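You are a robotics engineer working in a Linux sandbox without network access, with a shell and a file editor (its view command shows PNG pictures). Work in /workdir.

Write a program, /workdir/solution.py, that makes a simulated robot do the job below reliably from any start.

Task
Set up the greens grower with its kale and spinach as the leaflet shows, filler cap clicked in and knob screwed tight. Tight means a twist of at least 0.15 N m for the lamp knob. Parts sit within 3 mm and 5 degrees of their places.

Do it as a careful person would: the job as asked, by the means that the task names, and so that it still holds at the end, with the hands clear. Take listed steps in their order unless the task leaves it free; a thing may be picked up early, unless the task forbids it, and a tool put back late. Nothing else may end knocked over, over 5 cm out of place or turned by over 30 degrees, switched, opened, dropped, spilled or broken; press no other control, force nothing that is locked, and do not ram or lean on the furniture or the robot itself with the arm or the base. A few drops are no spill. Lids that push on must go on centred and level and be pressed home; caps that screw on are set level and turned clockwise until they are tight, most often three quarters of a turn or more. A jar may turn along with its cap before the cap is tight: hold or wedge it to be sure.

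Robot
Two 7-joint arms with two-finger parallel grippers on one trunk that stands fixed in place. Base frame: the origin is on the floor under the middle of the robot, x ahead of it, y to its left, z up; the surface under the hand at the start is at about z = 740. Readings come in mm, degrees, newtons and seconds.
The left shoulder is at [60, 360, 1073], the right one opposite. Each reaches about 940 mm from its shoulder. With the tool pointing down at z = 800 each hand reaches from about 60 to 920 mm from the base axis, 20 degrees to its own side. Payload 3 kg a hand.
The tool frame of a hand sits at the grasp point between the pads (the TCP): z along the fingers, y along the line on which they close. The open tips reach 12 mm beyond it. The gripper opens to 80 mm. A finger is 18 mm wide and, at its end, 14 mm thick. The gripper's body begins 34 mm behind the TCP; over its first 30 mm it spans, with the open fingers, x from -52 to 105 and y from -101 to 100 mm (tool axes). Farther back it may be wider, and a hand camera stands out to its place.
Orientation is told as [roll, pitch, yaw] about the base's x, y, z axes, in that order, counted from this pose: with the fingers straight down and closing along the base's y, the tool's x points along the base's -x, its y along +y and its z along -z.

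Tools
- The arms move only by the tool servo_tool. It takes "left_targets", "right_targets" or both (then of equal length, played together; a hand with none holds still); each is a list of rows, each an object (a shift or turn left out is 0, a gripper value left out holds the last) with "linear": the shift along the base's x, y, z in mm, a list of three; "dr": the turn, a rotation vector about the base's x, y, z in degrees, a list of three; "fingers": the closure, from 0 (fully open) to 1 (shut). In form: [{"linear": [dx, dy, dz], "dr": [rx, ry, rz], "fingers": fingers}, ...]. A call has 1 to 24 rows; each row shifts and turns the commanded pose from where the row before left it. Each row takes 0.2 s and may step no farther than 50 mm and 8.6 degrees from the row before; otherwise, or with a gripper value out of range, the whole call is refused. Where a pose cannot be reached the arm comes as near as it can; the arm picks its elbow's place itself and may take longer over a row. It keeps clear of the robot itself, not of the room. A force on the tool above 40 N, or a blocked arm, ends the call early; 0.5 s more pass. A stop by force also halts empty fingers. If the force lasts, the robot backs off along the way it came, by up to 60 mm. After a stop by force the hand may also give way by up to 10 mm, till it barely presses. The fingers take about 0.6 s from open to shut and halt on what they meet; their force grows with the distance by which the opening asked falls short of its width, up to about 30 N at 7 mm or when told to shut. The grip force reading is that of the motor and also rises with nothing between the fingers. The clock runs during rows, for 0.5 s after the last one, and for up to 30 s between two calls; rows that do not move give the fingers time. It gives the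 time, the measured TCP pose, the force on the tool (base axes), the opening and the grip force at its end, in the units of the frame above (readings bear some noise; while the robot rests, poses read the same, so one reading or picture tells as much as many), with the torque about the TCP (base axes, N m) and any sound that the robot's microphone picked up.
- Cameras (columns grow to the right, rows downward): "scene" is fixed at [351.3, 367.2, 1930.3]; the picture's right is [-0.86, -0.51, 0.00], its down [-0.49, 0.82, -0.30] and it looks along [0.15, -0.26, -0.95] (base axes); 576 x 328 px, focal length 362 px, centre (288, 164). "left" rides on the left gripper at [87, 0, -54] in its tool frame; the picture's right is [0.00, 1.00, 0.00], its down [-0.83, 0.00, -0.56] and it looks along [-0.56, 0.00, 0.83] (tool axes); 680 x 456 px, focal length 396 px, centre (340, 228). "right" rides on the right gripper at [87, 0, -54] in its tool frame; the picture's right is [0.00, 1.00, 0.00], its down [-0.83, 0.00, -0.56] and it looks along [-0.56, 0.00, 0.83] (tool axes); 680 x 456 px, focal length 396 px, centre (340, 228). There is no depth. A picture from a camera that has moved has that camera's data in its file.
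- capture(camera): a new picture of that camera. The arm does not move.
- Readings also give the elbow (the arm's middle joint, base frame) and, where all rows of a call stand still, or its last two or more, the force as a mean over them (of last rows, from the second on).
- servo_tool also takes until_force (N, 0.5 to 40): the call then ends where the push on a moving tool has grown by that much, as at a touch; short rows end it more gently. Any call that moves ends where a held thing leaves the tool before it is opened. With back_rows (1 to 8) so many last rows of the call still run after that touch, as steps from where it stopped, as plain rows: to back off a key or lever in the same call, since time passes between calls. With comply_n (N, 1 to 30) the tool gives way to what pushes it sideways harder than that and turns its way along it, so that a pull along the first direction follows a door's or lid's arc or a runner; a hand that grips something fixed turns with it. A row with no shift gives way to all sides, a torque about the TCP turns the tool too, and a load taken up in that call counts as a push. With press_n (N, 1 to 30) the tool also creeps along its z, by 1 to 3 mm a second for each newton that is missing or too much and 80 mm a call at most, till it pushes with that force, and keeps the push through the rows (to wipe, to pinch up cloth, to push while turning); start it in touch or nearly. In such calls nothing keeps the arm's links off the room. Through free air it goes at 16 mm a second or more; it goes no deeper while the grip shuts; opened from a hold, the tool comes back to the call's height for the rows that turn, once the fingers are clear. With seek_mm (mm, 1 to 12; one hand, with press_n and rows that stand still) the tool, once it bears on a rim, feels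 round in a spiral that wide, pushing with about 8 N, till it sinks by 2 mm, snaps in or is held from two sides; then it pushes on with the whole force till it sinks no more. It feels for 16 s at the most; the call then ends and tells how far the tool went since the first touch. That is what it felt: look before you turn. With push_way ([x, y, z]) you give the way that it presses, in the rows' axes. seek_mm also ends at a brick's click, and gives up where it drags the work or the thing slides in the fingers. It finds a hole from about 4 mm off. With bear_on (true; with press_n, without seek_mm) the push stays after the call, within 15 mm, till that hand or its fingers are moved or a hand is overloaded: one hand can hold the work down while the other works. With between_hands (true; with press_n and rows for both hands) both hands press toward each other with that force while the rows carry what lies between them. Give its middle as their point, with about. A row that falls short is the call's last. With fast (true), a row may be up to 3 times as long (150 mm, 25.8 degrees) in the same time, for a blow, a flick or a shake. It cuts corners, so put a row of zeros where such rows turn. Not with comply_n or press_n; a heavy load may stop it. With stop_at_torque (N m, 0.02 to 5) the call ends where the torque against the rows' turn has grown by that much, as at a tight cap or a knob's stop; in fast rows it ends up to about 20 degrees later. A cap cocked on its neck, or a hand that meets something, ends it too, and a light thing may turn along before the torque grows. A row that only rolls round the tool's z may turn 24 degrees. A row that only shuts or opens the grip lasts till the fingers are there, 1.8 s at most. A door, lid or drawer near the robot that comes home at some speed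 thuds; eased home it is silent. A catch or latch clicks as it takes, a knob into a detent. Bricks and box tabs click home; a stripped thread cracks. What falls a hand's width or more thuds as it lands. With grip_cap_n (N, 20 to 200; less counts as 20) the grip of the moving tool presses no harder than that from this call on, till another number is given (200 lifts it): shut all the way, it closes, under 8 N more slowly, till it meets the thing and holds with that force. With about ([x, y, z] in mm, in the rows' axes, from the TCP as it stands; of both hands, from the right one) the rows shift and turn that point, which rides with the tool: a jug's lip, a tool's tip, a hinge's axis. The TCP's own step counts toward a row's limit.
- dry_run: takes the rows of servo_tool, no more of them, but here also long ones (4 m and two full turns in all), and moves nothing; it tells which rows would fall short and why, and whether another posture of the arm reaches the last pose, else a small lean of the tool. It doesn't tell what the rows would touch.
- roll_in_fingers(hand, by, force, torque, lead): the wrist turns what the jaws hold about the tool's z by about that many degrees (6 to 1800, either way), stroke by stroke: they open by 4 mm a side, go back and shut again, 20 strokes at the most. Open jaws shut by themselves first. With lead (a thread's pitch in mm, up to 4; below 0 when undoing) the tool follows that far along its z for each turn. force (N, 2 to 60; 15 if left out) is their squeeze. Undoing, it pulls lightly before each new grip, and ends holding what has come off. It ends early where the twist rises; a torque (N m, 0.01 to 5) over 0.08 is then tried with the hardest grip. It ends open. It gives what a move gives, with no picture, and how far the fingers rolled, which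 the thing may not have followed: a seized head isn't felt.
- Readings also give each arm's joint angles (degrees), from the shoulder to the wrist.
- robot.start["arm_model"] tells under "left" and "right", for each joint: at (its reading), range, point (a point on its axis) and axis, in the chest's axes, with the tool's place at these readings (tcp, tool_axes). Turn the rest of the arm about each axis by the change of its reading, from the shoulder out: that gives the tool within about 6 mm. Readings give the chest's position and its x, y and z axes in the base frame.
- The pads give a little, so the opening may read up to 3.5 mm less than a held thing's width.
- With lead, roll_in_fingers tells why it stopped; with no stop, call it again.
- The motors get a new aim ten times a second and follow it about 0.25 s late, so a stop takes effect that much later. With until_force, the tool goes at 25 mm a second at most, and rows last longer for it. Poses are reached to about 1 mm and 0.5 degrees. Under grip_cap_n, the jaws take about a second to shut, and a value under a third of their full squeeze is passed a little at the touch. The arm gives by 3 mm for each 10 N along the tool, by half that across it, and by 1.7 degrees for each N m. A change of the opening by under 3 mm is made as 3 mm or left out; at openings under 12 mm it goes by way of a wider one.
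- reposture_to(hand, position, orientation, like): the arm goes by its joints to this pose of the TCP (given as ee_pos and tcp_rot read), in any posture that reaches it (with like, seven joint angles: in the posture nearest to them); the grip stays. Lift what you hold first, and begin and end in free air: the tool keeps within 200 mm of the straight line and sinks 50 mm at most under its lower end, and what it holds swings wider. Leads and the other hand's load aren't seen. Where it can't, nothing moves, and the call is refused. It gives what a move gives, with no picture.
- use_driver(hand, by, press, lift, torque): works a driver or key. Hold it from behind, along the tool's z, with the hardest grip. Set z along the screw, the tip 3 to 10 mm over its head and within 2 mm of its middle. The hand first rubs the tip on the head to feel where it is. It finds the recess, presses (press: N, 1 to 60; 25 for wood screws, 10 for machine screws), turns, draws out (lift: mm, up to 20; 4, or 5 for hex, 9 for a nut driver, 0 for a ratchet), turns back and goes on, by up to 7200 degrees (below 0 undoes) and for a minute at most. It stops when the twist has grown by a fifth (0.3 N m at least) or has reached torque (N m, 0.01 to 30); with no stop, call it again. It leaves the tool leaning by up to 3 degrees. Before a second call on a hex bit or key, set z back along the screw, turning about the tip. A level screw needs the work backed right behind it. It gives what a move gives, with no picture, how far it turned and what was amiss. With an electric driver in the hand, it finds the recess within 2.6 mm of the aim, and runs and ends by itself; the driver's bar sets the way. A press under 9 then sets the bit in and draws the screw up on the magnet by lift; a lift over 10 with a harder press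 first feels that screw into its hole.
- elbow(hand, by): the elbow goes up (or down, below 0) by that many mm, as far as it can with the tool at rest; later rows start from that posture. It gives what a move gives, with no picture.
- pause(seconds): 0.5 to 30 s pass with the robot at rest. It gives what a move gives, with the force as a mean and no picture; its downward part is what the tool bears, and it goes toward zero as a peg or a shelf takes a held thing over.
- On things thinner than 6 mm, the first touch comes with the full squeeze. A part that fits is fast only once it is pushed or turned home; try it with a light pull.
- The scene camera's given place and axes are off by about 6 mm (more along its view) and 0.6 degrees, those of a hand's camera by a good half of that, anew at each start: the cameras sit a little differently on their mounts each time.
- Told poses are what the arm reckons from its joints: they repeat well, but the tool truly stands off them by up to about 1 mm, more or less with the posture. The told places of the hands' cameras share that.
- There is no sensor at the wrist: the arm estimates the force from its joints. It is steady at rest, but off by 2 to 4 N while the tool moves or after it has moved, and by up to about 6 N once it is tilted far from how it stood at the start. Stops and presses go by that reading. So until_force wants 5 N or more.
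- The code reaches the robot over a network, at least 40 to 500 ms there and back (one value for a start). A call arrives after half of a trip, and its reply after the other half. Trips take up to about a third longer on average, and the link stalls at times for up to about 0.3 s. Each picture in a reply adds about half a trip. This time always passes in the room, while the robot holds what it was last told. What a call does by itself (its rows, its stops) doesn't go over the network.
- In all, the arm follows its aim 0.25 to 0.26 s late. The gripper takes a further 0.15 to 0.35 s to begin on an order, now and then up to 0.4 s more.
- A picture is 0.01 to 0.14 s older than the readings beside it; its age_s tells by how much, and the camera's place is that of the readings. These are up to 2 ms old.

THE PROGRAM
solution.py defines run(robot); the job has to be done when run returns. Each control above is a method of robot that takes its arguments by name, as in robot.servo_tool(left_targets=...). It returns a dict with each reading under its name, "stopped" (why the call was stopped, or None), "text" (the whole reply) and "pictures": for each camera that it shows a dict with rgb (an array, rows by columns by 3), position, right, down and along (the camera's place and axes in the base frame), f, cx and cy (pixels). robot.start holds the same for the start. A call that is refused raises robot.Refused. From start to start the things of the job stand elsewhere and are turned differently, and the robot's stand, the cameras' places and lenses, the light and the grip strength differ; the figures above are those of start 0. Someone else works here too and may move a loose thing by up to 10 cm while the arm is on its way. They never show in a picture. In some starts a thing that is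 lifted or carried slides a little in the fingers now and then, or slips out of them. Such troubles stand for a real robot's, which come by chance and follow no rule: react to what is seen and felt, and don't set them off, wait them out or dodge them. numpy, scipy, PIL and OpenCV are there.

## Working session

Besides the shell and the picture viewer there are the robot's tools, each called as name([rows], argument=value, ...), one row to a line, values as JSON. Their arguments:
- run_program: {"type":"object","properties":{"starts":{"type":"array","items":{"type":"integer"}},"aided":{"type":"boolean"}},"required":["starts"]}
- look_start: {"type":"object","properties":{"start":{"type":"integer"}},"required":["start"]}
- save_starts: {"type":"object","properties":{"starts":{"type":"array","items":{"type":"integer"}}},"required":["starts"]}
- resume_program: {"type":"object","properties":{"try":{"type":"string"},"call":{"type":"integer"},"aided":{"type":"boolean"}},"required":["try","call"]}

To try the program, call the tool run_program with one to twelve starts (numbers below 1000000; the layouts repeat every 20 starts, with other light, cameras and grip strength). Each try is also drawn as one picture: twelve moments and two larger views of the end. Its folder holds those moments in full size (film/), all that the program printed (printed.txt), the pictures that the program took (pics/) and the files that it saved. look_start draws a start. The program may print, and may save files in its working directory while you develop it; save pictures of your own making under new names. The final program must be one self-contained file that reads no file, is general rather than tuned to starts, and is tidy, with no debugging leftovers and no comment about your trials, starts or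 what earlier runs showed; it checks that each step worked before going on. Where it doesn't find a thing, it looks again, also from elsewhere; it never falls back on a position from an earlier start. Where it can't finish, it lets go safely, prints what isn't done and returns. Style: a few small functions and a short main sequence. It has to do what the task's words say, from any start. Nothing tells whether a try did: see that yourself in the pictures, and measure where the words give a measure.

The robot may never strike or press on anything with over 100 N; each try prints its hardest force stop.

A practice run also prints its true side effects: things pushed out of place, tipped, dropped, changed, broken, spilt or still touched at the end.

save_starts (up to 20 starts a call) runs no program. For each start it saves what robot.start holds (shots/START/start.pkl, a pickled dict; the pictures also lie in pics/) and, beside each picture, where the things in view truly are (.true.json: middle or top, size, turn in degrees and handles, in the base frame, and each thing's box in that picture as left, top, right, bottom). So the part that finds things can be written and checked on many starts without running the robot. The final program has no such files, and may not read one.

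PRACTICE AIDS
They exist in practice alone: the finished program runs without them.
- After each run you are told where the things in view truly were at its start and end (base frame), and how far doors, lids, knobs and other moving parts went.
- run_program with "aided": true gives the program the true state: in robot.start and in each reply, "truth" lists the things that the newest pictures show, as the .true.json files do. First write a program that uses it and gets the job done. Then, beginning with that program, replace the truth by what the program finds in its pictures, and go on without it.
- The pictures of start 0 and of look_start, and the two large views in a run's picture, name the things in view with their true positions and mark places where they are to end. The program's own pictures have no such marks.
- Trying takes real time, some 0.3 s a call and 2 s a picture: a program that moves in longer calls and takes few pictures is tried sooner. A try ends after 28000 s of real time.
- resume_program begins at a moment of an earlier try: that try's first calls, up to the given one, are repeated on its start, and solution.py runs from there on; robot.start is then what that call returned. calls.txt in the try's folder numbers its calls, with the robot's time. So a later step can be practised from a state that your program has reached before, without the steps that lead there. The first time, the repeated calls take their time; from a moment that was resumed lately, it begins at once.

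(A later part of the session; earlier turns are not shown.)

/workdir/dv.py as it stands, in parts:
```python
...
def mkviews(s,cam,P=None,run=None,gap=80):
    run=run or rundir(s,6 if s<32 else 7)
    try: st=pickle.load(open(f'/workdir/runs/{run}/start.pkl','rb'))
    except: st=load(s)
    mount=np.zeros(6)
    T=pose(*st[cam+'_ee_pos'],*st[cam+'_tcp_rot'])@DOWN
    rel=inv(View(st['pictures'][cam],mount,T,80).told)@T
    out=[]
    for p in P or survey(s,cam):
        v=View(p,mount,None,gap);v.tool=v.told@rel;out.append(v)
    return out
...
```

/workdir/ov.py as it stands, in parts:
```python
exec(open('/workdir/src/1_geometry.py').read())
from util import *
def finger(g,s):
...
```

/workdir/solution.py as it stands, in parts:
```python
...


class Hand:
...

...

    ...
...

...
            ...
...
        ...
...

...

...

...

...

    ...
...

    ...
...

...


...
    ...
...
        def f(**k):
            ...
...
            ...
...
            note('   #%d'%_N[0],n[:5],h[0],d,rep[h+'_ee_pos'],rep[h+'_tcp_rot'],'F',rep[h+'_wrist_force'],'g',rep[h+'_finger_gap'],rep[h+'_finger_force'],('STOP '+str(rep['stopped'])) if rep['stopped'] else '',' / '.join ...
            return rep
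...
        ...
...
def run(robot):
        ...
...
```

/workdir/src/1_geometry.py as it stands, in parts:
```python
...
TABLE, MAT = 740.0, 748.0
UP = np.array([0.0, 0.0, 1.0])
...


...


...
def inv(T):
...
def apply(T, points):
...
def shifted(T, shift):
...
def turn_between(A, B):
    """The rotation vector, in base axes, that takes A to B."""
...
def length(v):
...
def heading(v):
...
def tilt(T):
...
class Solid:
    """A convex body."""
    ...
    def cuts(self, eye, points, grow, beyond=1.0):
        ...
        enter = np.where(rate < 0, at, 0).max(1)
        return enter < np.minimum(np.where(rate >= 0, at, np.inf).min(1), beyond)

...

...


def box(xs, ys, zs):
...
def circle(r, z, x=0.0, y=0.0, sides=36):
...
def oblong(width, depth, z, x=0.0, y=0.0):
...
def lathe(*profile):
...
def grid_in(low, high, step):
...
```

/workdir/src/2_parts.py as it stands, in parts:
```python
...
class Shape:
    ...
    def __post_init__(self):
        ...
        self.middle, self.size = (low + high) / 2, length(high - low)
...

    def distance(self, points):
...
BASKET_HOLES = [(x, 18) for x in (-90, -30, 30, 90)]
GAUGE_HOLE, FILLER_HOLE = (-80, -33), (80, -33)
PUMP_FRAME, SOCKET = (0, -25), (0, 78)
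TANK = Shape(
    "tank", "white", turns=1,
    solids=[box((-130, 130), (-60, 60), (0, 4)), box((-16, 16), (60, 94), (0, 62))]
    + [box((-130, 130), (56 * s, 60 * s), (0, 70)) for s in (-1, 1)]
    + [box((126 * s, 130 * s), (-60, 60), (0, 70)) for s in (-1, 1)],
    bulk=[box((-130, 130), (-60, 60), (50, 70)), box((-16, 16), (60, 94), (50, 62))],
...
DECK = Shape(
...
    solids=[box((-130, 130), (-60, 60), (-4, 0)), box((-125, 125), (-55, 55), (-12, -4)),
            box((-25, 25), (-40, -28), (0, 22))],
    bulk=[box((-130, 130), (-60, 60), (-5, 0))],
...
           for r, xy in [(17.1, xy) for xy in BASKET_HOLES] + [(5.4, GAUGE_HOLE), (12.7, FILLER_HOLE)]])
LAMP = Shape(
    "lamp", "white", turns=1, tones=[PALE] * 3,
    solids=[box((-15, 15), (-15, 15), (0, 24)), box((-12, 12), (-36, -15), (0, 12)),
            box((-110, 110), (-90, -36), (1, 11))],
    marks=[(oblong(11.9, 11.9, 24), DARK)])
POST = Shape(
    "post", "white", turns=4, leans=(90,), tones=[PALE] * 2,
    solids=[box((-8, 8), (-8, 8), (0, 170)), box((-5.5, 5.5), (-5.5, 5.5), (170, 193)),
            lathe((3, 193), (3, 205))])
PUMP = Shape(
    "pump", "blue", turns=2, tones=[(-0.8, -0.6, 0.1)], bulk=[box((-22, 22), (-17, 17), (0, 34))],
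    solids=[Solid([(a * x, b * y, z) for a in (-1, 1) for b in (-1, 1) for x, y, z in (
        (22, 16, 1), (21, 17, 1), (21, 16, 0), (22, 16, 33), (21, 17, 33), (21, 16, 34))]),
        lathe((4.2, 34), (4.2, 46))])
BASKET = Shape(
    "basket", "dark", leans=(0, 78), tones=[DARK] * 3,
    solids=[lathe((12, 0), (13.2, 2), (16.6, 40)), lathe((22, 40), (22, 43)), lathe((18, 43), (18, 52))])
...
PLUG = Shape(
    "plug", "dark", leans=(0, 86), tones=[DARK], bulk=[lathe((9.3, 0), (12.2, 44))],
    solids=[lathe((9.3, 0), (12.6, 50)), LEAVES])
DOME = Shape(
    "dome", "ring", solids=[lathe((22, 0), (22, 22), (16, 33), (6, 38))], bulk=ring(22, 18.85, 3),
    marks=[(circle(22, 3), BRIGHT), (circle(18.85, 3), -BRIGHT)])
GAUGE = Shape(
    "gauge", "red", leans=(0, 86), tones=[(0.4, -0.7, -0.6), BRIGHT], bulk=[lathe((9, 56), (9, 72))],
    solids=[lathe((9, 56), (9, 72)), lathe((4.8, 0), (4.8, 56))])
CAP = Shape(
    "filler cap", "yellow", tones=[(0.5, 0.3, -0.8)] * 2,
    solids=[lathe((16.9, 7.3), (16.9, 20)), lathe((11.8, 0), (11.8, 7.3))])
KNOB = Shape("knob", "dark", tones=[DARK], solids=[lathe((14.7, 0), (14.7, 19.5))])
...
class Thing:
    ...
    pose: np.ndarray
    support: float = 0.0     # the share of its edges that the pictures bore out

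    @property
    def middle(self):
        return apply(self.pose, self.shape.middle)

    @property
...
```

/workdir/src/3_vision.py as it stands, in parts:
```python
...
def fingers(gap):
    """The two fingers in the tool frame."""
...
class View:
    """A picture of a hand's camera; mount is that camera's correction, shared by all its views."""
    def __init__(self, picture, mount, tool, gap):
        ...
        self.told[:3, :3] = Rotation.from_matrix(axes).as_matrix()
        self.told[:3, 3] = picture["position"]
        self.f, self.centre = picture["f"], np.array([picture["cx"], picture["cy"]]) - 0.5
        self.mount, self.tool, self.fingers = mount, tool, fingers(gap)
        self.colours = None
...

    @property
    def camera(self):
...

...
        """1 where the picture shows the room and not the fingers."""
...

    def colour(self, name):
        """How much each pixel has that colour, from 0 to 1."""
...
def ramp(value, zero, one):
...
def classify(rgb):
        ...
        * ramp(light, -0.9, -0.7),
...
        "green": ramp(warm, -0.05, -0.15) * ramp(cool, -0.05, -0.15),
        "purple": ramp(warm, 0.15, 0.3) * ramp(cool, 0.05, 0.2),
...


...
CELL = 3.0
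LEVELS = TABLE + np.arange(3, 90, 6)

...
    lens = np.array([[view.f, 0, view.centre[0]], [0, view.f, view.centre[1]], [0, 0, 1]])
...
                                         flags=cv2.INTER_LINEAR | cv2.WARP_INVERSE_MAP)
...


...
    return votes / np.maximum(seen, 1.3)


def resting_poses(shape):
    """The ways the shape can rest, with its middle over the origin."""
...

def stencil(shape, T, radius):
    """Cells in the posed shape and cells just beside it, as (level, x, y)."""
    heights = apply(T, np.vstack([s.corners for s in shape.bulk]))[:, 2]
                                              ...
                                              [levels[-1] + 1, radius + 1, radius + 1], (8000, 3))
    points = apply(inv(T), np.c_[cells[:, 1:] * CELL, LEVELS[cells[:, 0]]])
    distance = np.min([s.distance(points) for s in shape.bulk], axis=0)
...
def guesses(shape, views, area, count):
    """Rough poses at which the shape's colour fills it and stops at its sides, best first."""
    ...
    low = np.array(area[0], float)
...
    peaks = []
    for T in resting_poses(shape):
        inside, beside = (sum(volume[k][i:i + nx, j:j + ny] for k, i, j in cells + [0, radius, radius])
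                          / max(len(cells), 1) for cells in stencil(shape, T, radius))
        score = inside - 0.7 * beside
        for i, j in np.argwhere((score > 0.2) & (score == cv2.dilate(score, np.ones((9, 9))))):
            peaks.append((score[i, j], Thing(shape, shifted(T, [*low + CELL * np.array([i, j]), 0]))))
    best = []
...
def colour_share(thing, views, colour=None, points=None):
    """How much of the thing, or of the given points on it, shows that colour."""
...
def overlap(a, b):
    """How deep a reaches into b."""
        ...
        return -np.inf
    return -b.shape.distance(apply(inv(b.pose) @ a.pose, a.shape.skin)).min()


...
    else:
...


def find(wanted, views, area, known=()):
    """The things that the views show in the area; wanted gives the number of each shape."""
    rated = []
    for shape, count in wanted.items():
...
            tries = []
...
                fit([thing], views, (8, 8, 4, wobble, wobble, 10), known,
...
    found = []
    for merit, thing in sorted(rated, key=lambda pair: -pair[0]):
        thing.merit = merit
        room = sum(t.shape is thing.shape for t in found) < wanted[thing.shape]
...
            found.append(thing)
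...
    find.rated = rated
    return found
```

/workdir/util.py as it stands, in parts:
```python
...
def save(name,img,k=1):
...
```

```bash
cd /workdir; python3 - <<'EOF'
s=open('src/1_geometry.py').read()
s=s.replace('''        return enter < np.minimum(np.where(rate >= 0, at, np.inf).min(1), beyond)
''','''        return enter < np.minimum(np.where(rate >= 0, at, np.inf).min(1), beyond)

    def top(self, T, places):
        """The height of the posed body over these places on the table; 0 beside it."""
        planes = self.planes @ inv(T)
        rate = np.where(abs(planes[:, 2]) < 1e-6, 1e-6, planes[:, 2])
        at = -(places @ planes[:, :2].T + planes[:, 3]) / rate
        high = at[..., rate > 0].min(-1)
        return np.where(high >= at[..., rate < 0].max(-1), high, 0)

    def skin(self, step):
        """The corners, and points about that far apart on the surface."""
        points = grid_in(self.corners.min(0), self.corners.max(0), step)
        gaps = points @ self.planes[:, :3].T + self.planes[:, 3]
        depth = gaps.max(1, keepdims=True)
        points -= depth * self.planes[gaps.argmax(1), :3]
        return np.vstack([self.corners, points[(depth[:, 0] > -step) & (self.distance(points) < 0.01)]])
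''')
s=s.replace('''UP = np.array([0.0, 0.0, 1.0])
''','''UP = np.array([0.0, 0.0, 1.0])
DOWN = np.diag([-1.0, 1.0, -1.0, 1.0])     # the tool with its fingers straight down


class Mishap(Exception):
    """A step did not work out."""
''')
open('src/1_geometry.py','w').write(s)
s=open('src/2_parts.py').read()
s=s.replace('''        cloud = grid_in(low, high, 4)
        self.cloud = np.vstack([self.corners, cloud[abs(self.distance(cloud) + 2) <= 2]])
''','''        self.skin = np.vstack([s.skin(5) for s in self.solids])
''')
s=s.replace('''    "deck", "green", turns=1,
''','''    "deck", "green", turns=1, tones=[(-0.6, 0.8, -0.2)],
''').replace('''    marks=[(oblong(260, 120, 0), np.array([0, 0.7, -0.7]))]
    + [(circle(r, 0, *xy), np.array([-0.3, -0.95, 0.1]))
       for r, xy''','''    marks=[(circle(r, 0, *xy), (0.1, -0.95, 0.2))
           for r, xy''')
open('src/2_parts.py','w').write(s)
s=open('src/3_vision.py').read()
s=s.replace('a.shape.cloud','a.shape.skin')
s=s.replace('''        "green": ramp''','''        "wood": ramp(b - r, -0.2, -0.28) * ramp(cool, -0.5, -0.4) * ramp(abs(warm - 0.15), 0.15, 0.1)
        * ramp(light, -0.8, -0.6),
        "mat": ramp(b - r, 0.15, 0.25) * ramp(b - r, 0.75, 0.62),
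        "green": ramp''')
s=s.replace('''        self.colours = None

''','''        self.colours = None
        self.clear = self.past_fingers()

''').replace("def clear(self):","def past_fingers(self):").replace("view.clear()","view.clear")
a=s.index('def colour_volume');b=s.index('def resting_poses')
s=s[:a]+'''def from_above(view, colour, low, cells, z, cell=CELL):
    """Where a patch of the level z shows that colour, and where it is in view at all."""
    lens = np.array([[view.f, 0, view.centre[0]], [0, view.f, view.centre[1]], [0, 0, 1]])
    plane = np.array([[0, cell, low[0]], [cell, 0, low[1]], [0, 0, z], [0, 0, 1]])
    warp = lens @ inv(view.camera)[:3] @ plane
    return np.array([cv2.warpPerspective(image, warp, (int(cells[1]), int(cells[0])),
                                         flags=cv2.INTER_LINEAR | cv2.WARP_INVERSE_MAP)
                     for image in (view.colour(colour).astype(np.float32) * view.clear, view.clear)])


def colour_level(views, colour, low, cells, z, cell=CELL):
    """The share of the views that show the colour, over a patch of the level z."""
    votes, seen = sum(from_above(view, colour, low, cells, z, cell) for view in views)
    return votes / np.maximum(seen, 1.3)


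'''+s[b:]
s=s.replace("as (level, row, column)","as (level, x, y)").replace("cells[:, :0:-1] * CELL","cells[:, 1:] * CELL")
s=s.replace('''    columns, rows = ((area[1] - low) / CELL).astype(int)
    volume = colour_volume(views, shape.colour, low - radius * CELL, np.array([columns, rows]) + 2 * radius)
''','''    nx, ny = size = ((area[1] - low) / CELL).astype(int)
    volume = [colour_level(views, shape.colour, low - radius * CELL, size + 2 * radius, z) for z in LEVELS]
''').replace("volume[k, j:j + rows, i:i + columns] for k, j, i in","volume[k][i:i + nx, j:j + ny] for k, i, j in").replace("for j, i in np.argwhere","for i, j in np.argwhere").replace("score[j, i]","score[i, j]")
a=s.index('def find(')
s=s[:a]+'''def settle(thing, views, others):
    """Measures a loose thing again, upright on the table or a mat if that is how it seems to stand."""
    if tilt(thing.pose) < 8:
        floor = min((TABLE, MAT), key=lambda z: abs(z - thing.bottom))
        thing.pose = pose(*thing.middle[:2], yaw=heading(thing.pose[:3, 0])) @ pose(*-thing.shape.middle)
        thing.pose[2, 3] += floor - thing.bottom
        fit([thing], views, (3, 3, 0.5, 0.05, 0.05, 3), others, reaches=(3, 2))
    else:
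        fit([thing], views, (3, 3, 2, 3, 3, 3), others, reaches=(3, 2))


def find(wanted, views, area, known=()):
    """The things that the views show in the area; wanted gives the number of each shape."""
    rated = []
    for shape, count in wanted.items():
        for thing in guesses(shape, views, area, (3 * count + 5) * len(shape.leans)):
            start = thing.pose
            tries = []
            for wobble in (0.3,) if shape.size > 150 else (1, 8):
                thing = Thing(shape, start)
                fit([thing], views, (8, 8, 4, wobble, wobble, 10), known,
                    reaches=(16, 12, 8, 6, 4, 3, 2) if shape.size > 150 else (8, 6, 4, 3, 2))
                tries.append((thing.support * colour_share(thing, views) - wobble / 200, thing))
            rated.append(max(tries, key=lambda pair: pair[0]))
    found = []
    for merit, thing in sorted(rated, key=lambda pair: -pair[0]):
        thing.merit = merit
        room = sum(t.shape is thing.shape for t in found) < wanted[thing.shape]
        if merit > 0.3 and room and all(max(overlap(thing, t), overlap(t, thing)) < 4 for t in [*found, *known]):
            found.append(thing)
    for thing in found:
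        settle(thing, views, [*found, *known])
    find.rated = rated
    return found
'''
open('src/3_vision.py','w').write(s)
s=open('src/2_parts.py').read()
s+='''
    @property
    def bottom(self):
        return apply(self.pose, self.shape.corners)[:, 2].min()
'''
open('src/2_parts.py','w').write(s)
EOF
cat > src/4_hand.py <<'EOF'


# ---------------------------------------------------------------- the arms

def spins(axes, degrees):
    """Rotation matrices about one axis, for many angles."""
    return Rotation.from_rotvec(np.outer(degrees, axes), degrees=True).as_matrix()


class Hand:
    def __init__(self, robot, side):
        self.robot, self.side, self.reply = robot, side, robot.start
        self.sign = 1 if side == "left" else -1
        self.model = {k: np.array(v, float) for k, v in robot.start["arm_model"][side].items()}
        self.chest = np.array(robot.start["chest position"], float)
        self.shoulder = self.chest + self.model["point"][0]
        self.mount = np.zeros(6)
        self.aim = self.pose
        self.load = None

    def reading(self, name):
        return np.array(self.reply[f"{self.side}_{name}"], float)

    @property
    def pose(self):
        return pose(*self.reading("ee_pos"), *self.reading("tcp_rot")) @ DOWN

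    @property
    def gap(self):
        return float(self.reading("finger_gap"))

    def forward(self, joints):
        """The tool's places, axes and Jacobians for many sets of joint angles."""
        m = self.model
        R, t = np.tile(np.eye(3), (len(joints), 1, 1)), np.tile(self.chest, (len(joints), 1))
        points, axes = [], []
        for axis, point, angles in zip(m["axis"], m["point"], (joints - m["at"]).T):
            points.append(R @ point + t), axes.append(R @ axis)
            R = R @ spins(axis, angles)
            t = points[-1] - R @ point
        tip, points, axes = R @ m["tcp"] + t, np.stack(points, 1), np.stack(axes, 1)
        jacobian = np.concatenate([np.cross(axes, tip[:, None] - points) / 300, axes], 2)
        return tip, R @ m["tool_axes"].T, jacobian.transpose(0, 2, 1)

    def postures(self, poses):
        """Elbow-up joint angles for each pose, and how awkward they are (inf if out of reach)."""
        goals = np.repeat(np.array(poses), 3, axis=0)
        low, high = self.model["range"].T + [[8], [-8]]
        joints = np.tile([0.0, 15, 0, 120, 0, 60, 0], (len(goals), 1))
        joints[:, 0] = -self.sign * heading((goals[:, :3, 3] - self.shoulder).T)
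        joints[:, 6] = np.tile([-150, -45, 60], len(poses))
        for _ in range(40):
            tip, R, J = self.forward(joints)
            error = np.c_[(goals[:, :3, 3] - tip) / 300,
                          Rotation.from_matrix(goals[:, :3, :3] @ R.transpose(0, 2, 1)).as_rotvec()]
            relax = (-np.radians(joints) * [0, 0, 0.4, 0, 0.05, 0, 0])[..., None]
            Jt = J.transpose(0, 2, 1)
            step = relax + Jt @ np.linalg.solve(J @ Jt + 1e-4 * np.eye(6), error[..., None] - J @ relax)
            step = np.degrees(step[..., 0])
            joints = np.clip(joints + step / np.maximum(1, abs(step).max(1, keepdims=True) / 25), low, high)
        cramped = np.maximum(0, 25 - np.minimum(joints - low, high - joints)).sum(1)
        cost = abs(joints) @ [0, 0, 1, 0, 0.2, 0, 0.1] + 2 * cramped
        cost = np.where(length(error) < 3e-3, cost, np.inf).reshape(-1, 3)
        return joints.reshape(-1, 3, 7)[np.arange(len(cost)), cost.argmin(1)], cost.min(1)

    def swing(self, goal):
        """Goes through free air by the joints."""
        joints, cost = self.postures([goal])
        if np.isinf(cost[0]):
            raise Mishap("a pose is out of reach")
        angles = Rotation.from_matrix((goal @ DOWN)[:3, :3]).as_euler("xyz", degrees=True)
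        self.reply = self.robot.reposture_to(hand=self.side, position=goal[:3, 3].tolist(),
                                             orientation=angles.tolist(), like=joints[0].tolist())
        self.aim = goal
        if self.reply["stopped"]:
            self.aim = self.pose
            raise Mishap(self.reply["stopped"])

    def servo(self, rows, **options):
        self.reply = self.robot.servo_tool(**{f"{self.side}_targets": rows}, **options)
        return self.reply["stopped"]

    def move(self, goal, step=40, **options):
        """Goes straight to the goal; returns why it stopped short, if it did."""
        shift, turn = goal[:3, 3] - self.aim[:3, 3], turn_between(self.aim, goal)
        count = int(max(length(shift) / step, length(turn) / 8)) + 1
        row = {"linear": (shift / count).tolist(), "dr": (turn / count).tolist()}
        for done in range(0, count, 24):
            stopped = self.servo([row] * min(24, count - done), **options)
            if stopped:
                self.aim = self.pose
                return stopped
        self.aim = goal
        return None

    def go(self, goal, step=40, **options):
        stopped = self.move(goal, step, **options)
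        if stopped:
            raise Mishap(stopped)

    def rise(self, height):
        if self.aim[2, 3] < height - 1:
            self.go(shifted(self.aim, UP * (height - self.aim[2, 3])))

    def travel(self, goal, height):
        """Up to that height, across, and down to the goal."""
        self.rise(height)
        self.swing(shifted(goal, UP * max(0, height - goal[2, 3])))
        if goal[2, 3] < height:
            self.go(goal)

    def open(self, gap):
        self.servo([{"fingers": float(np.clip(1 - gap / 80, 0, 1))}])

    def shut(self, force=200):
        self.servo([{"fingers": 1.0}], grip_cap_n=force)
        self.servo([{}])

    def press(self, force, seconds=0.6, **options):
        """Pushes straight down with that force."""
        self.servo([{}] * int(seconds / 0.2 + 0.5), press_n=force, push_way=[0, 0, -1], **options)
        self.aim = self.pose

    def look(self):
        self.reply = self.robot.capture(camera=self.side)
        return View(self.reply["pictures"][self.side], self.mount, self.pose, self.gap)


def eyeing(point, distance, yaw, pitch):
    """The tool pose at which its camera looks at the point from that far."""
    tool = pose(pitch=pitch, yaw=yaw) @ DOWN
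    return shifted(tool, point - apply(tool, np.array([87, 0, -54]) + distance * np.array([-0.56, 0, 0.83])))
EOF
cat > src/5_scene.py <<'EOF'


# ---------------------------------------------------------------- what is where, and where a hand fits

MAP_LOW, MAP_CELLS, MAP_CELL = np.array([100.0, -800.0]), np.array([500, 850]), 2.0
MAP = MAP_LOW + MAP_CELL * np.moveaxis(np.indices(MAP_CELLS), 0, -1)
MARGINS = (0, 2, 4, 8)
HAND_BODY = np.vstack([solid.skin(10) for solid in (
    Solid([(a * x, b * 102, z) for a in (-1, 1) for b in (-1, 1) for x, z in ((24, -32), (33, -48), (33, -105))]),
    box((-54, -30), (-18, 18), (-80, -36)), box((72, 107), (-17, 17), (-77, -34)),
    box((30, 80), (-9, 9), (-92, -53)), lathe((50, -105), (90, -120), (90, -160), (60, -260)))])


def disc(radius):
    return cv2.getStructuringElement(cv2.MORPH_ELLIPSE, (int(radius / MAP_CELL) * 2 + 1,) * 2)


def cells(points):
    """The map's cells under these points."""
    index = np.clip(np.round((points[..., :2] - MAP_LOW) / MAP_CELL).astype(int), 0, MAP_CELLS - 1)
    return index[..., 0], index[..., 1]


def heights(things):
    """A map of the tops of these things."""
    top = np.zeros(MAP_CELLS, np.float32)
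    for thing in things:
        for solid in thing.shape.solids:
            patch = tuple(slice(c.min(), c.max() + 1) for c in cells(apply(thing.pose, solid.corners)))
            top[patch] = np.maximum(top[patch], solid.top(thing.pose, MAP[patch]))
    return top


class Scene:
    def __init__(self):
        self.loose, self.grower = [], []
        self.ground = np.full(MAP_CELLS, TABLE, np.float32)
        self.bare = np.zeros(MAP_CELLS, bool)

    @property
    def things(self):
        return self.loose + self.grower

    @property
    def cruising_height(self):
        return max([950.0] + [2 * t.middle[2] - t.bottom + 90 for t in self.grower])

    def chart(self, views):
        """Maps the bare table, the mats and whatever large and pale stands about, such as the leaflet."""
        def shown(colour, z):
            return np.max([from_above(v, colour, MAP_LOW, MAP_CELLS, z, MAP_CELL)[0] for v in views], 0) > 0.6

        def tidy(mask, close, keep):
            mask = cv2.morphologyEx(mask.astype(np.uint8), cv2.MORPH_CLOSE, disc(close))
            return cv2.morphologyEx(mask, cv2.MORPH_OPEN, disc(keep)) > 0

        taken = cv2.dilate(heights(self.things), disc(6)) > 0
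        wood = shown("wood", TABLE)
        mat = tidy(shown("mat", MAT), 30, 20)
        tall = tidy(shown("white", TABLE) & ~wood & ~mat & ~taken, 6, 30)
        self.ground = np.select([tall, mat], [TABLE + 300, MAT], TABLE).astype(np.float32)
        self.bare = tidy(wood | taken, 4, 4) & ~mat & ~tall

    def obstacles(self, but=None):
        return np.maximum(self.ground, heights([t for t in self.things if t is not but]))

    def costs(self, hand, poses, gap, but=None):
        """How ill each tool pose suits: inf if it is out of reach or the hand would touch something."""
        top = self.obstacles(but)
        skin = np.vstack([HAND_BODY] + [finger.skin(4) for finger in fingers(gap)])
        points = np.array([apply(T, skin) for T in poses])
        under = cells(points)
        tight = np.array([(points[..., 2] < cv2.dilate(top, disc(m))[under]).any(1) for m in MARGINS])
        cost = np.where(tight[0], np.inf, [150, 40, 15] @ tight[1:])
        free = np.flatnonzero(~tight[0])
        if len(free):
            low = [poses[i] for i in free]
            high = [shifted(T, UP * max(70, self.cruising_height - T[2, 3])) for T in low]
            cost[free] += hand.postures(low + high)[1].reshape(2, -1).max(0)
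        return cost

    def shift_grower(self, change):
        for thing in self.grower:
            thing.pose = change @ thing.pose
EOF
cat > src/6_job.py <<'EOF'


# ---------------------------------------------------------------- handling the parts

@dataclass
class Grip:
    point: tuple          # where the tool's centre goes, in the part's frame
    width: float
    yaws: tuple = (0,)    # 0 closes along the part's y
    force: float = 200


GRIPS = {
    PUMP: Grip((0, 0, 35), 44, (90,)), DECK: Grip((0, -34, 14), 12, (0, 180)),
    BASKET: Grip((0, 0, 56.5), 36), PLUG: Grip((0, 0, 49), 25, force=20), DOME: Grip((0, 0, 16), 44, force=20),
    GAUGE: Grip((0, 0, 70), 18), CAP: Grip((0, 0, 21.5), 33.8), KNOB: Grip((0, 0, 17), 29),
    POST: Grip((0, 0, 152), 16), LAMP: Grip((0, 0, 25.5), 30, (0, 180))}
SLACK = 10     # how much wider than a part the fingers open


@dataclass
class Seat:
    shape: Shape
    on: Thing             # the part that takes it
    place: np.ndarray     # its pose in that part's frame
    depth: float          # how far it goes in
    push: float = 6
    short: float = 0      # how far above its place the fingers have to let it go
    leaves: str = None

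    @property
    def pose(self):
        return self.on.pose @ self.place


def alike(shape, T):
    """The poses that look the same as T."""
    return [T @ pose(yaw=a) for a in np.arange(0, 360, 360 / (shape.turns or 36))]


def lying(thing):
    return tilt(thing.pose) > 45


def plan(scene, hand, thing, goals):
    """The best (cost, pose of the thing, grasp in its frame, goal) to take it to one of the goals."""
    grip = GRIPS[thing.shape]
    if lying(thing):
        starts = [pose(*thing.pose[:3, 3], pitch=tilt(thing.pose), yaw=heading(thing.pose[:3, 2]))]
        point = np.array(grip.point) + ([-2.5, 0, 0] if thing.shape is POST else [-4, 0, -9])
        grasps = [pose(*point, pitch=-lean) @ pose(yaw=yaw) @ DOWN for lean in (50, 58, 66, 85, 105) for yaw in (0, 180)]
    else:
        starts = alike(thing.shape, thing.pose)
        grasps = [pose(*grip.point, yaw=yaw) @ DOWN for yaw in grip.yaws]
    best = (np.inf,)
    for grasp in grasps:
        take = scene.costs(hand, [T @ grasp for T in starts], grip.width + SLACK, thing)
        if take.min() < best[0]:
            put = scene.costs(hand, [T @ grasp for T in goals], grip.width + SLACK, thing)
            if take.min() + put.min() < best[0]:
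                best = take.min() + put.min(), starts[take.argmin()], grasp, goals[put.argmin()]
    return best


def pick(scene, hand, thing, grasp):
    """Looks at the thing from close by, takes it and checks that it is in the fingers."""
    grip = GRIPS[thing.shape]
    hand.travel(thing.pose @ grasp @ pose(z=-60), scene.cruising_height)
    view = hand.look()
    wobble = 0.1 if tilt(thing.pose) < 3 else 3
    fit([thing], [view], (4, 4, 0.6, wobble, wobble, 3), scene.things, reaches=(12, 8, 5, 3, 2))
    if thing.support < 0.55:
        raise Mishap(f"the {thing.shape.name} is not where it was")
    hand.open(grip.width + SLACK)
    hand.go(thing.pose @ grasp @ pose(z=-30))
    hand.go(thing.pose @ grasp, step=6, until_force=8)
    hand.shut(grip.force)
    if not -5 < hand.gap - grip.width < 2.5:
        raise Mishap(f"the fingers missed the {thing.shape.name}")
    held = inv(hand.pose) @ thing.pose
    held[1, 3] -= apply(held, grip.point)[1]
    scene.loose.remove(thing)
    hand.load = Thing(thing.shape, held)
    hand.go(shifted(hand.aim, UP * 30), step=12)


def see_load(scene, hand, view):
    """Measures how the load sits in the fingers."""
    load = Thing(hand.load.shape, view.tool @ hand.load.pose)
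    fit([load], [view], (2, 0.6, 1, 1, 3, 1), reaches=(12, 8, 5, 3, 2), axes=view.tool[:3, :3])
    hand.load.pose = inv(view.tool) @ load.pose
    return load


def see_seat(scene, seat, views, others):
    base = seat.on if seat.on.shape is not BASKET else scene.grower[2]
    before = base.pose
    fit([base], views, (4, 4, 1.5, 0.15, 0.15, 2), scene.grower + others, reaches=(12, 8, 5, 3, 2))
    change, base.pose = base.pose @ inv(before), before
    scene.shift_grower(change)
    if base.support < 0.5:
        raise Mishap("the grower is not where it was")


def upright_grasp(hand, goal):
    """The tool pose that puts the load at the goal; a round load keeps its turn."""
    held = hand.load.pose
    if not hand.load.shape.turns:
        goal = goal @ pose(yaw=heading((inv(goal) @ hand.aim @ held)[:3, 0]))
    return goal @ inv(held)


def insert(scene, hand, seat, goal):
    """Sets the load into its seat and lets go."""
    turn = inv(seat.pose) @ goal
    hand.travel(shifted(goal @ inv(hand.load.pose), UP * (seat.depth + (22 if seat.shape is not DECK else 70))),
                scene.cruising_height + (120 if seat.shape is POST else 0))
    view = hand.look()
    load = see_load(scene, hand, view)
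    see_seat(scene, seat, [view], [load])
    home = upright_grasp(hand, seat.pose @ turn)
    hand.aim = hand.pose
    hand.go(shifted(home, UP * (seat.depth + 4)), step=10)
    hand.look()
    hand.move(shifted(home, UP * (seat.short or -4)), step=4, until_force=6)
    note("insert", seat.shape.name, (hand.pose[:3, 3] - home[:3, 3]).round(2))
    if hand.pose[2, 3] - home[2, 3] > seat.short + 2.5:
        hand.press(max(seat.push, 8), seek_mm=4)
        note("sought", seat.shape.name, (hand.pose[:3, 3] - home[:3, 3]).round(2))
    if seat.push > 8:
        hand.press(seat.push, 2)
        note("pressed", seat.shape.name, (hand.pose[:3, 3] - home[:3, 3]).round(2))
    hand.look()
    if seat.shape is KNOB:
        hand.reply = hand.robot.roll_in_fingers(hand=hand.side, by=1500, force=25, torque=0.25, lead=1.0)
        hand.aim = hand.pose
    release(hand)
    placed = Thing(seat.shape, seat.pose @ turn)
    scene.grower.append(placed)
    hand.go(shifted(hand.aim, UP * 50))
    hand.look()
    return placed


def release(hand):
    hand.open(GRIPS[hand.load.shape].width + SLACK)
    hand.load = None


def leaf_colour(thing, views):
    points = grid_in((-10, -10, 54), (10, 10, 64), 3)
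    return max(("green", "purple"), key=lambda colour: colour_share(thing, views, colour, points))


def install(scene, hand, seat):
    options = [t for t in scene.loose if t.shape is seat.shape and getattr(t, "leaves", None) == seat.leaves]
    goals = [shifted(T, UP * seat.short) for T in alike(seat.shape, seat.pose)]
    plans = [(plan(scene, hand, t, goals), t) for t in options]
    best, thing = min(plans, key=lambda p: p[0][0])
    note("plan", seat.shape.name, [round(p[0][0]) if p[0][0] < 1e9 else None for p in plans])
    if np.isinf(best[0]):
        raise Mishap(f"no way to take the {seat.shape.name}")
    _, thing.pose, grasp, goal = best
    pick(scene, hand, thing, grasp)
    return insert(scene, hand, seat, shifted(goal, -UP * seat.short))


def park(scene, hand):
    hand.travel(pose(330, 520 * hand.sign, 1060) @ DOWN, scene.cruising_height)


def views_of(scene, hand, sights):
    views = []
    for x, y, distance, yaw, pitch in sights:
        goal = eyeing([x, y, TABLE + 30], distance, yaw, pitch)
        if hand.postures([goal])[1][0] < np.inf:
            hand.travel(goal, scene.cruising_height)
            views.append(hand.look())
    return views


def around(hand, point, sights):
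    out = heading(point - hand.shoulder)
    return [(*point[:2], distance, out + yaw, pitch) for distance, yaw, pitch in sights]


def survey(scene, left, right):
    park(scene, right)
    area = ((300, -200), (920, 700))
    wide = views_of(scene, left, ((640, 400, 450, 0, 10), (640, 100, 440, 0, 15),
                                  (640, 200, 440, -90, 8), (640, 350, 440, 80, 8)))
    for _ in range(2):
        found = find({TANK: 1, DECK: 1}, wide, area)
        fit(found, wide, (8, 8, 2, 0.1, 0.1, 5), found, reaches=(12, 8, 6, 4, 3, 2), calibrate=True)
    tank, deck = sorted(found, key=lambda t: t.shape is DECK)
    wide += views_of(scene, left, around(left, tank.middle, ((290, 70, 0), (290, -70, 0), (330, 0, -15))))
    fit(found, wide, (3, 3, 2, 0.1, 0.1, 2), found, reaches=(6, 4, 3, 2, 2), calibrate=True)
    x, y = deck.middle[:2]
    scene.grower = [tank]
    scene.loose = [deck] + find({LAMP: 1, POST: 1}, wide, ((x - 330, y - 150), (x, y + 150)), found)
    park(scene, left)
    close = views_of(scene, right, around(right, tank.middle, ((290, 70, 0), (290, -70, 0), (330, 0, -15))))
    over = views_of(scene, right, ((500, -210, 430, 0, 15), (720, -210, 400, 0, 22),
                                   (600, -100, 430, -90, 8), (600, -290, 430, 90, 8)))
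    mine = Thing(TANK, tank.pose)
    fit([mine], close + over, (3, 3, 2, 0.1, 0.1, 1), reaches=(14, 10, 6, 4, 3, 2, 2), calibrate=True)
    small = find({BASKET: 4, PLUG: 4, DOME: 4, PUMP: 1, GAUGE: 1, CAP: 1, KNOB: 1}, over + close,
                 ((280, -540), (920, 200)), scene.things)
    fit([mine] + small, over + close, (3, 3, 1, 0.2, 0.2, 2), small + [mine], reaches=(3, 2), calibrate=True)
    for thing in small:
        thing.leaves = leaf_colour(thing, over) if thing.shape is PLUG else None
    scene.loose += small
    scene.chart(wide + close + over)
    note("mounts", left.mount.round(2), right.mount.round(2), "arms differ", (mine.middle - tank.middle).round(2))
    note([(t.shape.name, t.pose[:3, 3].round().tolist(), round(tilt(t.pose)), round(t.merit, 2)) for t in scene.things])


def run(robot):
    scene, left, right = Scene(), Hand(robot, "left"), Hand(robot, "right")
    survey(scene, left, right)
    tank = scene.grower[0]
    install(scene, right, Seat(PUMP, tank, pose(*PUMP_FRAME, 4), 10))
    park(scene, right)
    deck = install(scene, left, Seat(DECK, tank, pose(z=74), 8))
    park(scene, left)
    baskets = [install(scene, right, Seat(BASKET, deck, pose(*xy, -40), 40)) for xy in BASKET_HOLES]
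    for basket, leaves in zip(baskets, ("purple", "purple", "green", "green")):
        install(scene, right, Seat(PLUG, basket, pose(z=3), 49, short=14, leaves=leaves))
    for basket in baskets:
        install(scene, right, Seat(DOME, basket, pose(z=43), 12))
    install(scene, right, Seat(GAUGE, deck, pose(*GAUGE_HOLE, -56), 56))
    install(scene, right, Seat(CAP, deck, pose(*FILLER_HOLE, -7.3), 7.3, push=25))
    park(scene, right)
    post = install(scene, left, Seat(POST, tank, pose(*SOCKET, 20), 42))
    lamp = install(scene, left, Seat(LAMP, post, pose(z=170) @ inv(pose(*post.pose[:3, 3]) @ inv(post.pose) @ np.eye(4)) @ np.eye(4), 35) if 0 else
                   Seat(LAMP, post, inv(post.pose) @ tank.pose @ pose(*SOCKET, 190), 35))
    park(scene, left)
    install(scene, right, Seat(KNOB, lamp, pose(z=30), 6))
    park(scene, right)
EOF
cat > dev.py <<'EOF'


# ======== development hooks
import pickle as _pk, traceback as _tb, time as _time
_LOG=open('log.txt','w');_N=[0];_VIEWS=[];_T=[0]
def note(*a): print('%.0f'%_T[0],*a,file=_LOG,flush=True)
class _Proxy:
    def __init__(s,r): s.r=r;s.start=r.start;s.Refused=r.Refused
    def __getattr__(s,n):
        def f(**k):
            _N[0]+=1
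            try: rep=getattr(s.r,n)(**k)
            except s.r.Refused as e: note('   #%d REFUSED'%_N[0],n,e);raise
            _T[0]=rep['time_s']
            h=k.get('hand') or k.get('camera') or ('left' if 'left_targets' in k else 'right')
            rows=k.get(h+'_targets');d={a:b for a,b in k.items() if a not in(h+'_targets','hand','like','position','orientation','push_way')}
            if rows: d['n']=len(rows);d['d']=np.sum([r.get('linear',[0,0,0]) for r in rows],0).round(1).tolist()
            if rows and 'fingers' in rows[0]: d['f']=round(rows[0]['fingers'],2)
            extra=[l for l in rep['text'].split('\n') if l.strip() and not l.startswith(('left_','right_','time_s','chest'))]
            note('   #%d'%_N[0],n[:5],h[0],d,rep[h+'_ee_pos'],rep[h+'_tcp_rot'],'F',rep[h+'_wrist_force'],'g',rep[h+'_finger_gap'],rep[h+'_finger_force'],('STOP '+str(rep['stopped'])) if rep['stopped'] else '',' / '.join(extra)[:400] if n!='capture' else '')
            return rep
        return f
_look=Hand.look
def _look2(self):
    v=_look(self);v.n=_N[0];v.side=self.side;v.gap=self.gap
    _VIEWS.append(dict(n=v.n,side=v.side,pic={k:x for k,x in self.reply['pictures'][self.side].items()},tool=v.tool,gap=v.gap,mount=self.mount.copy(),fits=[]));return v
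Hand.look=_look2
_fit=fit
def fit(things,views,doubt,others=(),*a,**k):
    before=[t.pose.copy() for t in things];_fit(things,views,doubt,others,*a,**k)
    if len(views)<=2 and _DEPTH[0]==0:
        A=k.get('axes',np.eye(3))
        for t,b in zip(things,before):
            note('  fit',t.shape.name,[v.n for v in views],'d',((t.middle-apply(b,t.shape.middle))@A).round(2),(turn_between(b,t.pose)@A).round(1),'sup %.2f'%t.support)
            for v in views:
                for r in _VIEWS:
                    if r['n']==v.n: r['fits'].append(dict(name=t.shape.name,before=b,after=t.pose.copy(),doubt=doubt,axes=A,others=[(o.shape.name,o.pose.copy()) for o in others if o is not t]))
_DEPTH=[0];_find=find
def find(*a,**k):
    _DEPTH[0]+=1
    try: return _find(*a,**k)
    finally: _DEPTH[0]-=1
_run=run
def run(robot):
    try: _run(_Proxy(robot))
    except Exception as e: note(_tb.format_exc());print('EXC',repr(e)[:150])
    finally:
        for r in _VIEWS: r['pic']['rgb']=None
        _pk.dump(_VIEWS,open('views.pkl','wb'))
EOF
cat > build.sh <<'EOF'
#!/bin/bash
cd /workdir; cat src/[1-9]*.py > solution.py; [ "$1" = final ] || cat dev.py >> solution.py; python3 -c "import ast;ast.parse(open('solution.py').read())"
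EOF
chmod +x build.sh; ./build.sh; sed -i 's/\[123\]/[1-9]/' dv.py; python3 - <<'EOF'
from dv import *
class R: start=load(0)
h=Hand(R,'right');t=time.time()
print(h.postures([pose(600,-200,800)@DOWN,pose(860,-300,760,yaw=170)@DOWN,pose(900,-300,760)@DOWN]*12)[1][:3],time.time()-t,len(HAND_BODY))
V=mkviews(36,'right');V[0].mount[:]=pickle.load(open('cache/m36.pkl','rb'));W=mkviews(36,'left')
sc=Scene();sc.loose=find({TANK:1,DECK:1},W,((300,-200),(920,700)));print([(t.shape.name,t.merit) for t in sc.loose])
sc.loose+=find({BASKET: 4, PLUG: 4, DOME: 4, PUMP: 1, GAUGE: 1, CAP: 1, KNOB: 1},V,((280, -540), (920, 200)),sc.loose)
sc.chart(V+W);o=sc.obstacles()
im=np.dstack([sc.bare*120,np.clip((o-740)*3+(o>741)*60,0,255),(o>1000)*255]).astype(np.uint8)
save('a',im[::-1,::-1].copy(),1.2)
EOF
```

```text
[1.69785414        inf        inf] 0.0372769832611084 4068Traceback (most recent call last):
  File "<stdin>", line 5, in <module>
  File "/workdir/dv.py", line 14, in mkviews
    v=View(p,mount,None,gap);v.tool=v.told@rel;out.append(v)
  File "/workdir/src/3_vision.py", line 25, in __init__
    self.clear = self.past_fingers()
                 ~~~~~~~~~~~~~~~~~^^
  File "/workdir/src/3_vision.py", line 46, in past_fingers
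    outline = self.project(apply(self.tool, finger.corners)).astype(np.int32)
                           ~~~~~^^^^^^^^^^^^^^^^^^^^^^^^^^^
  File "/workdir/src/1_geometry.py", line 44, in apply
    return np.asarray(points, float) @ T[:3, :3].T + T[:3, 3]
                                       ~^^^^^^^^
TypeError: 'NoneType' object is not subscriptable
```

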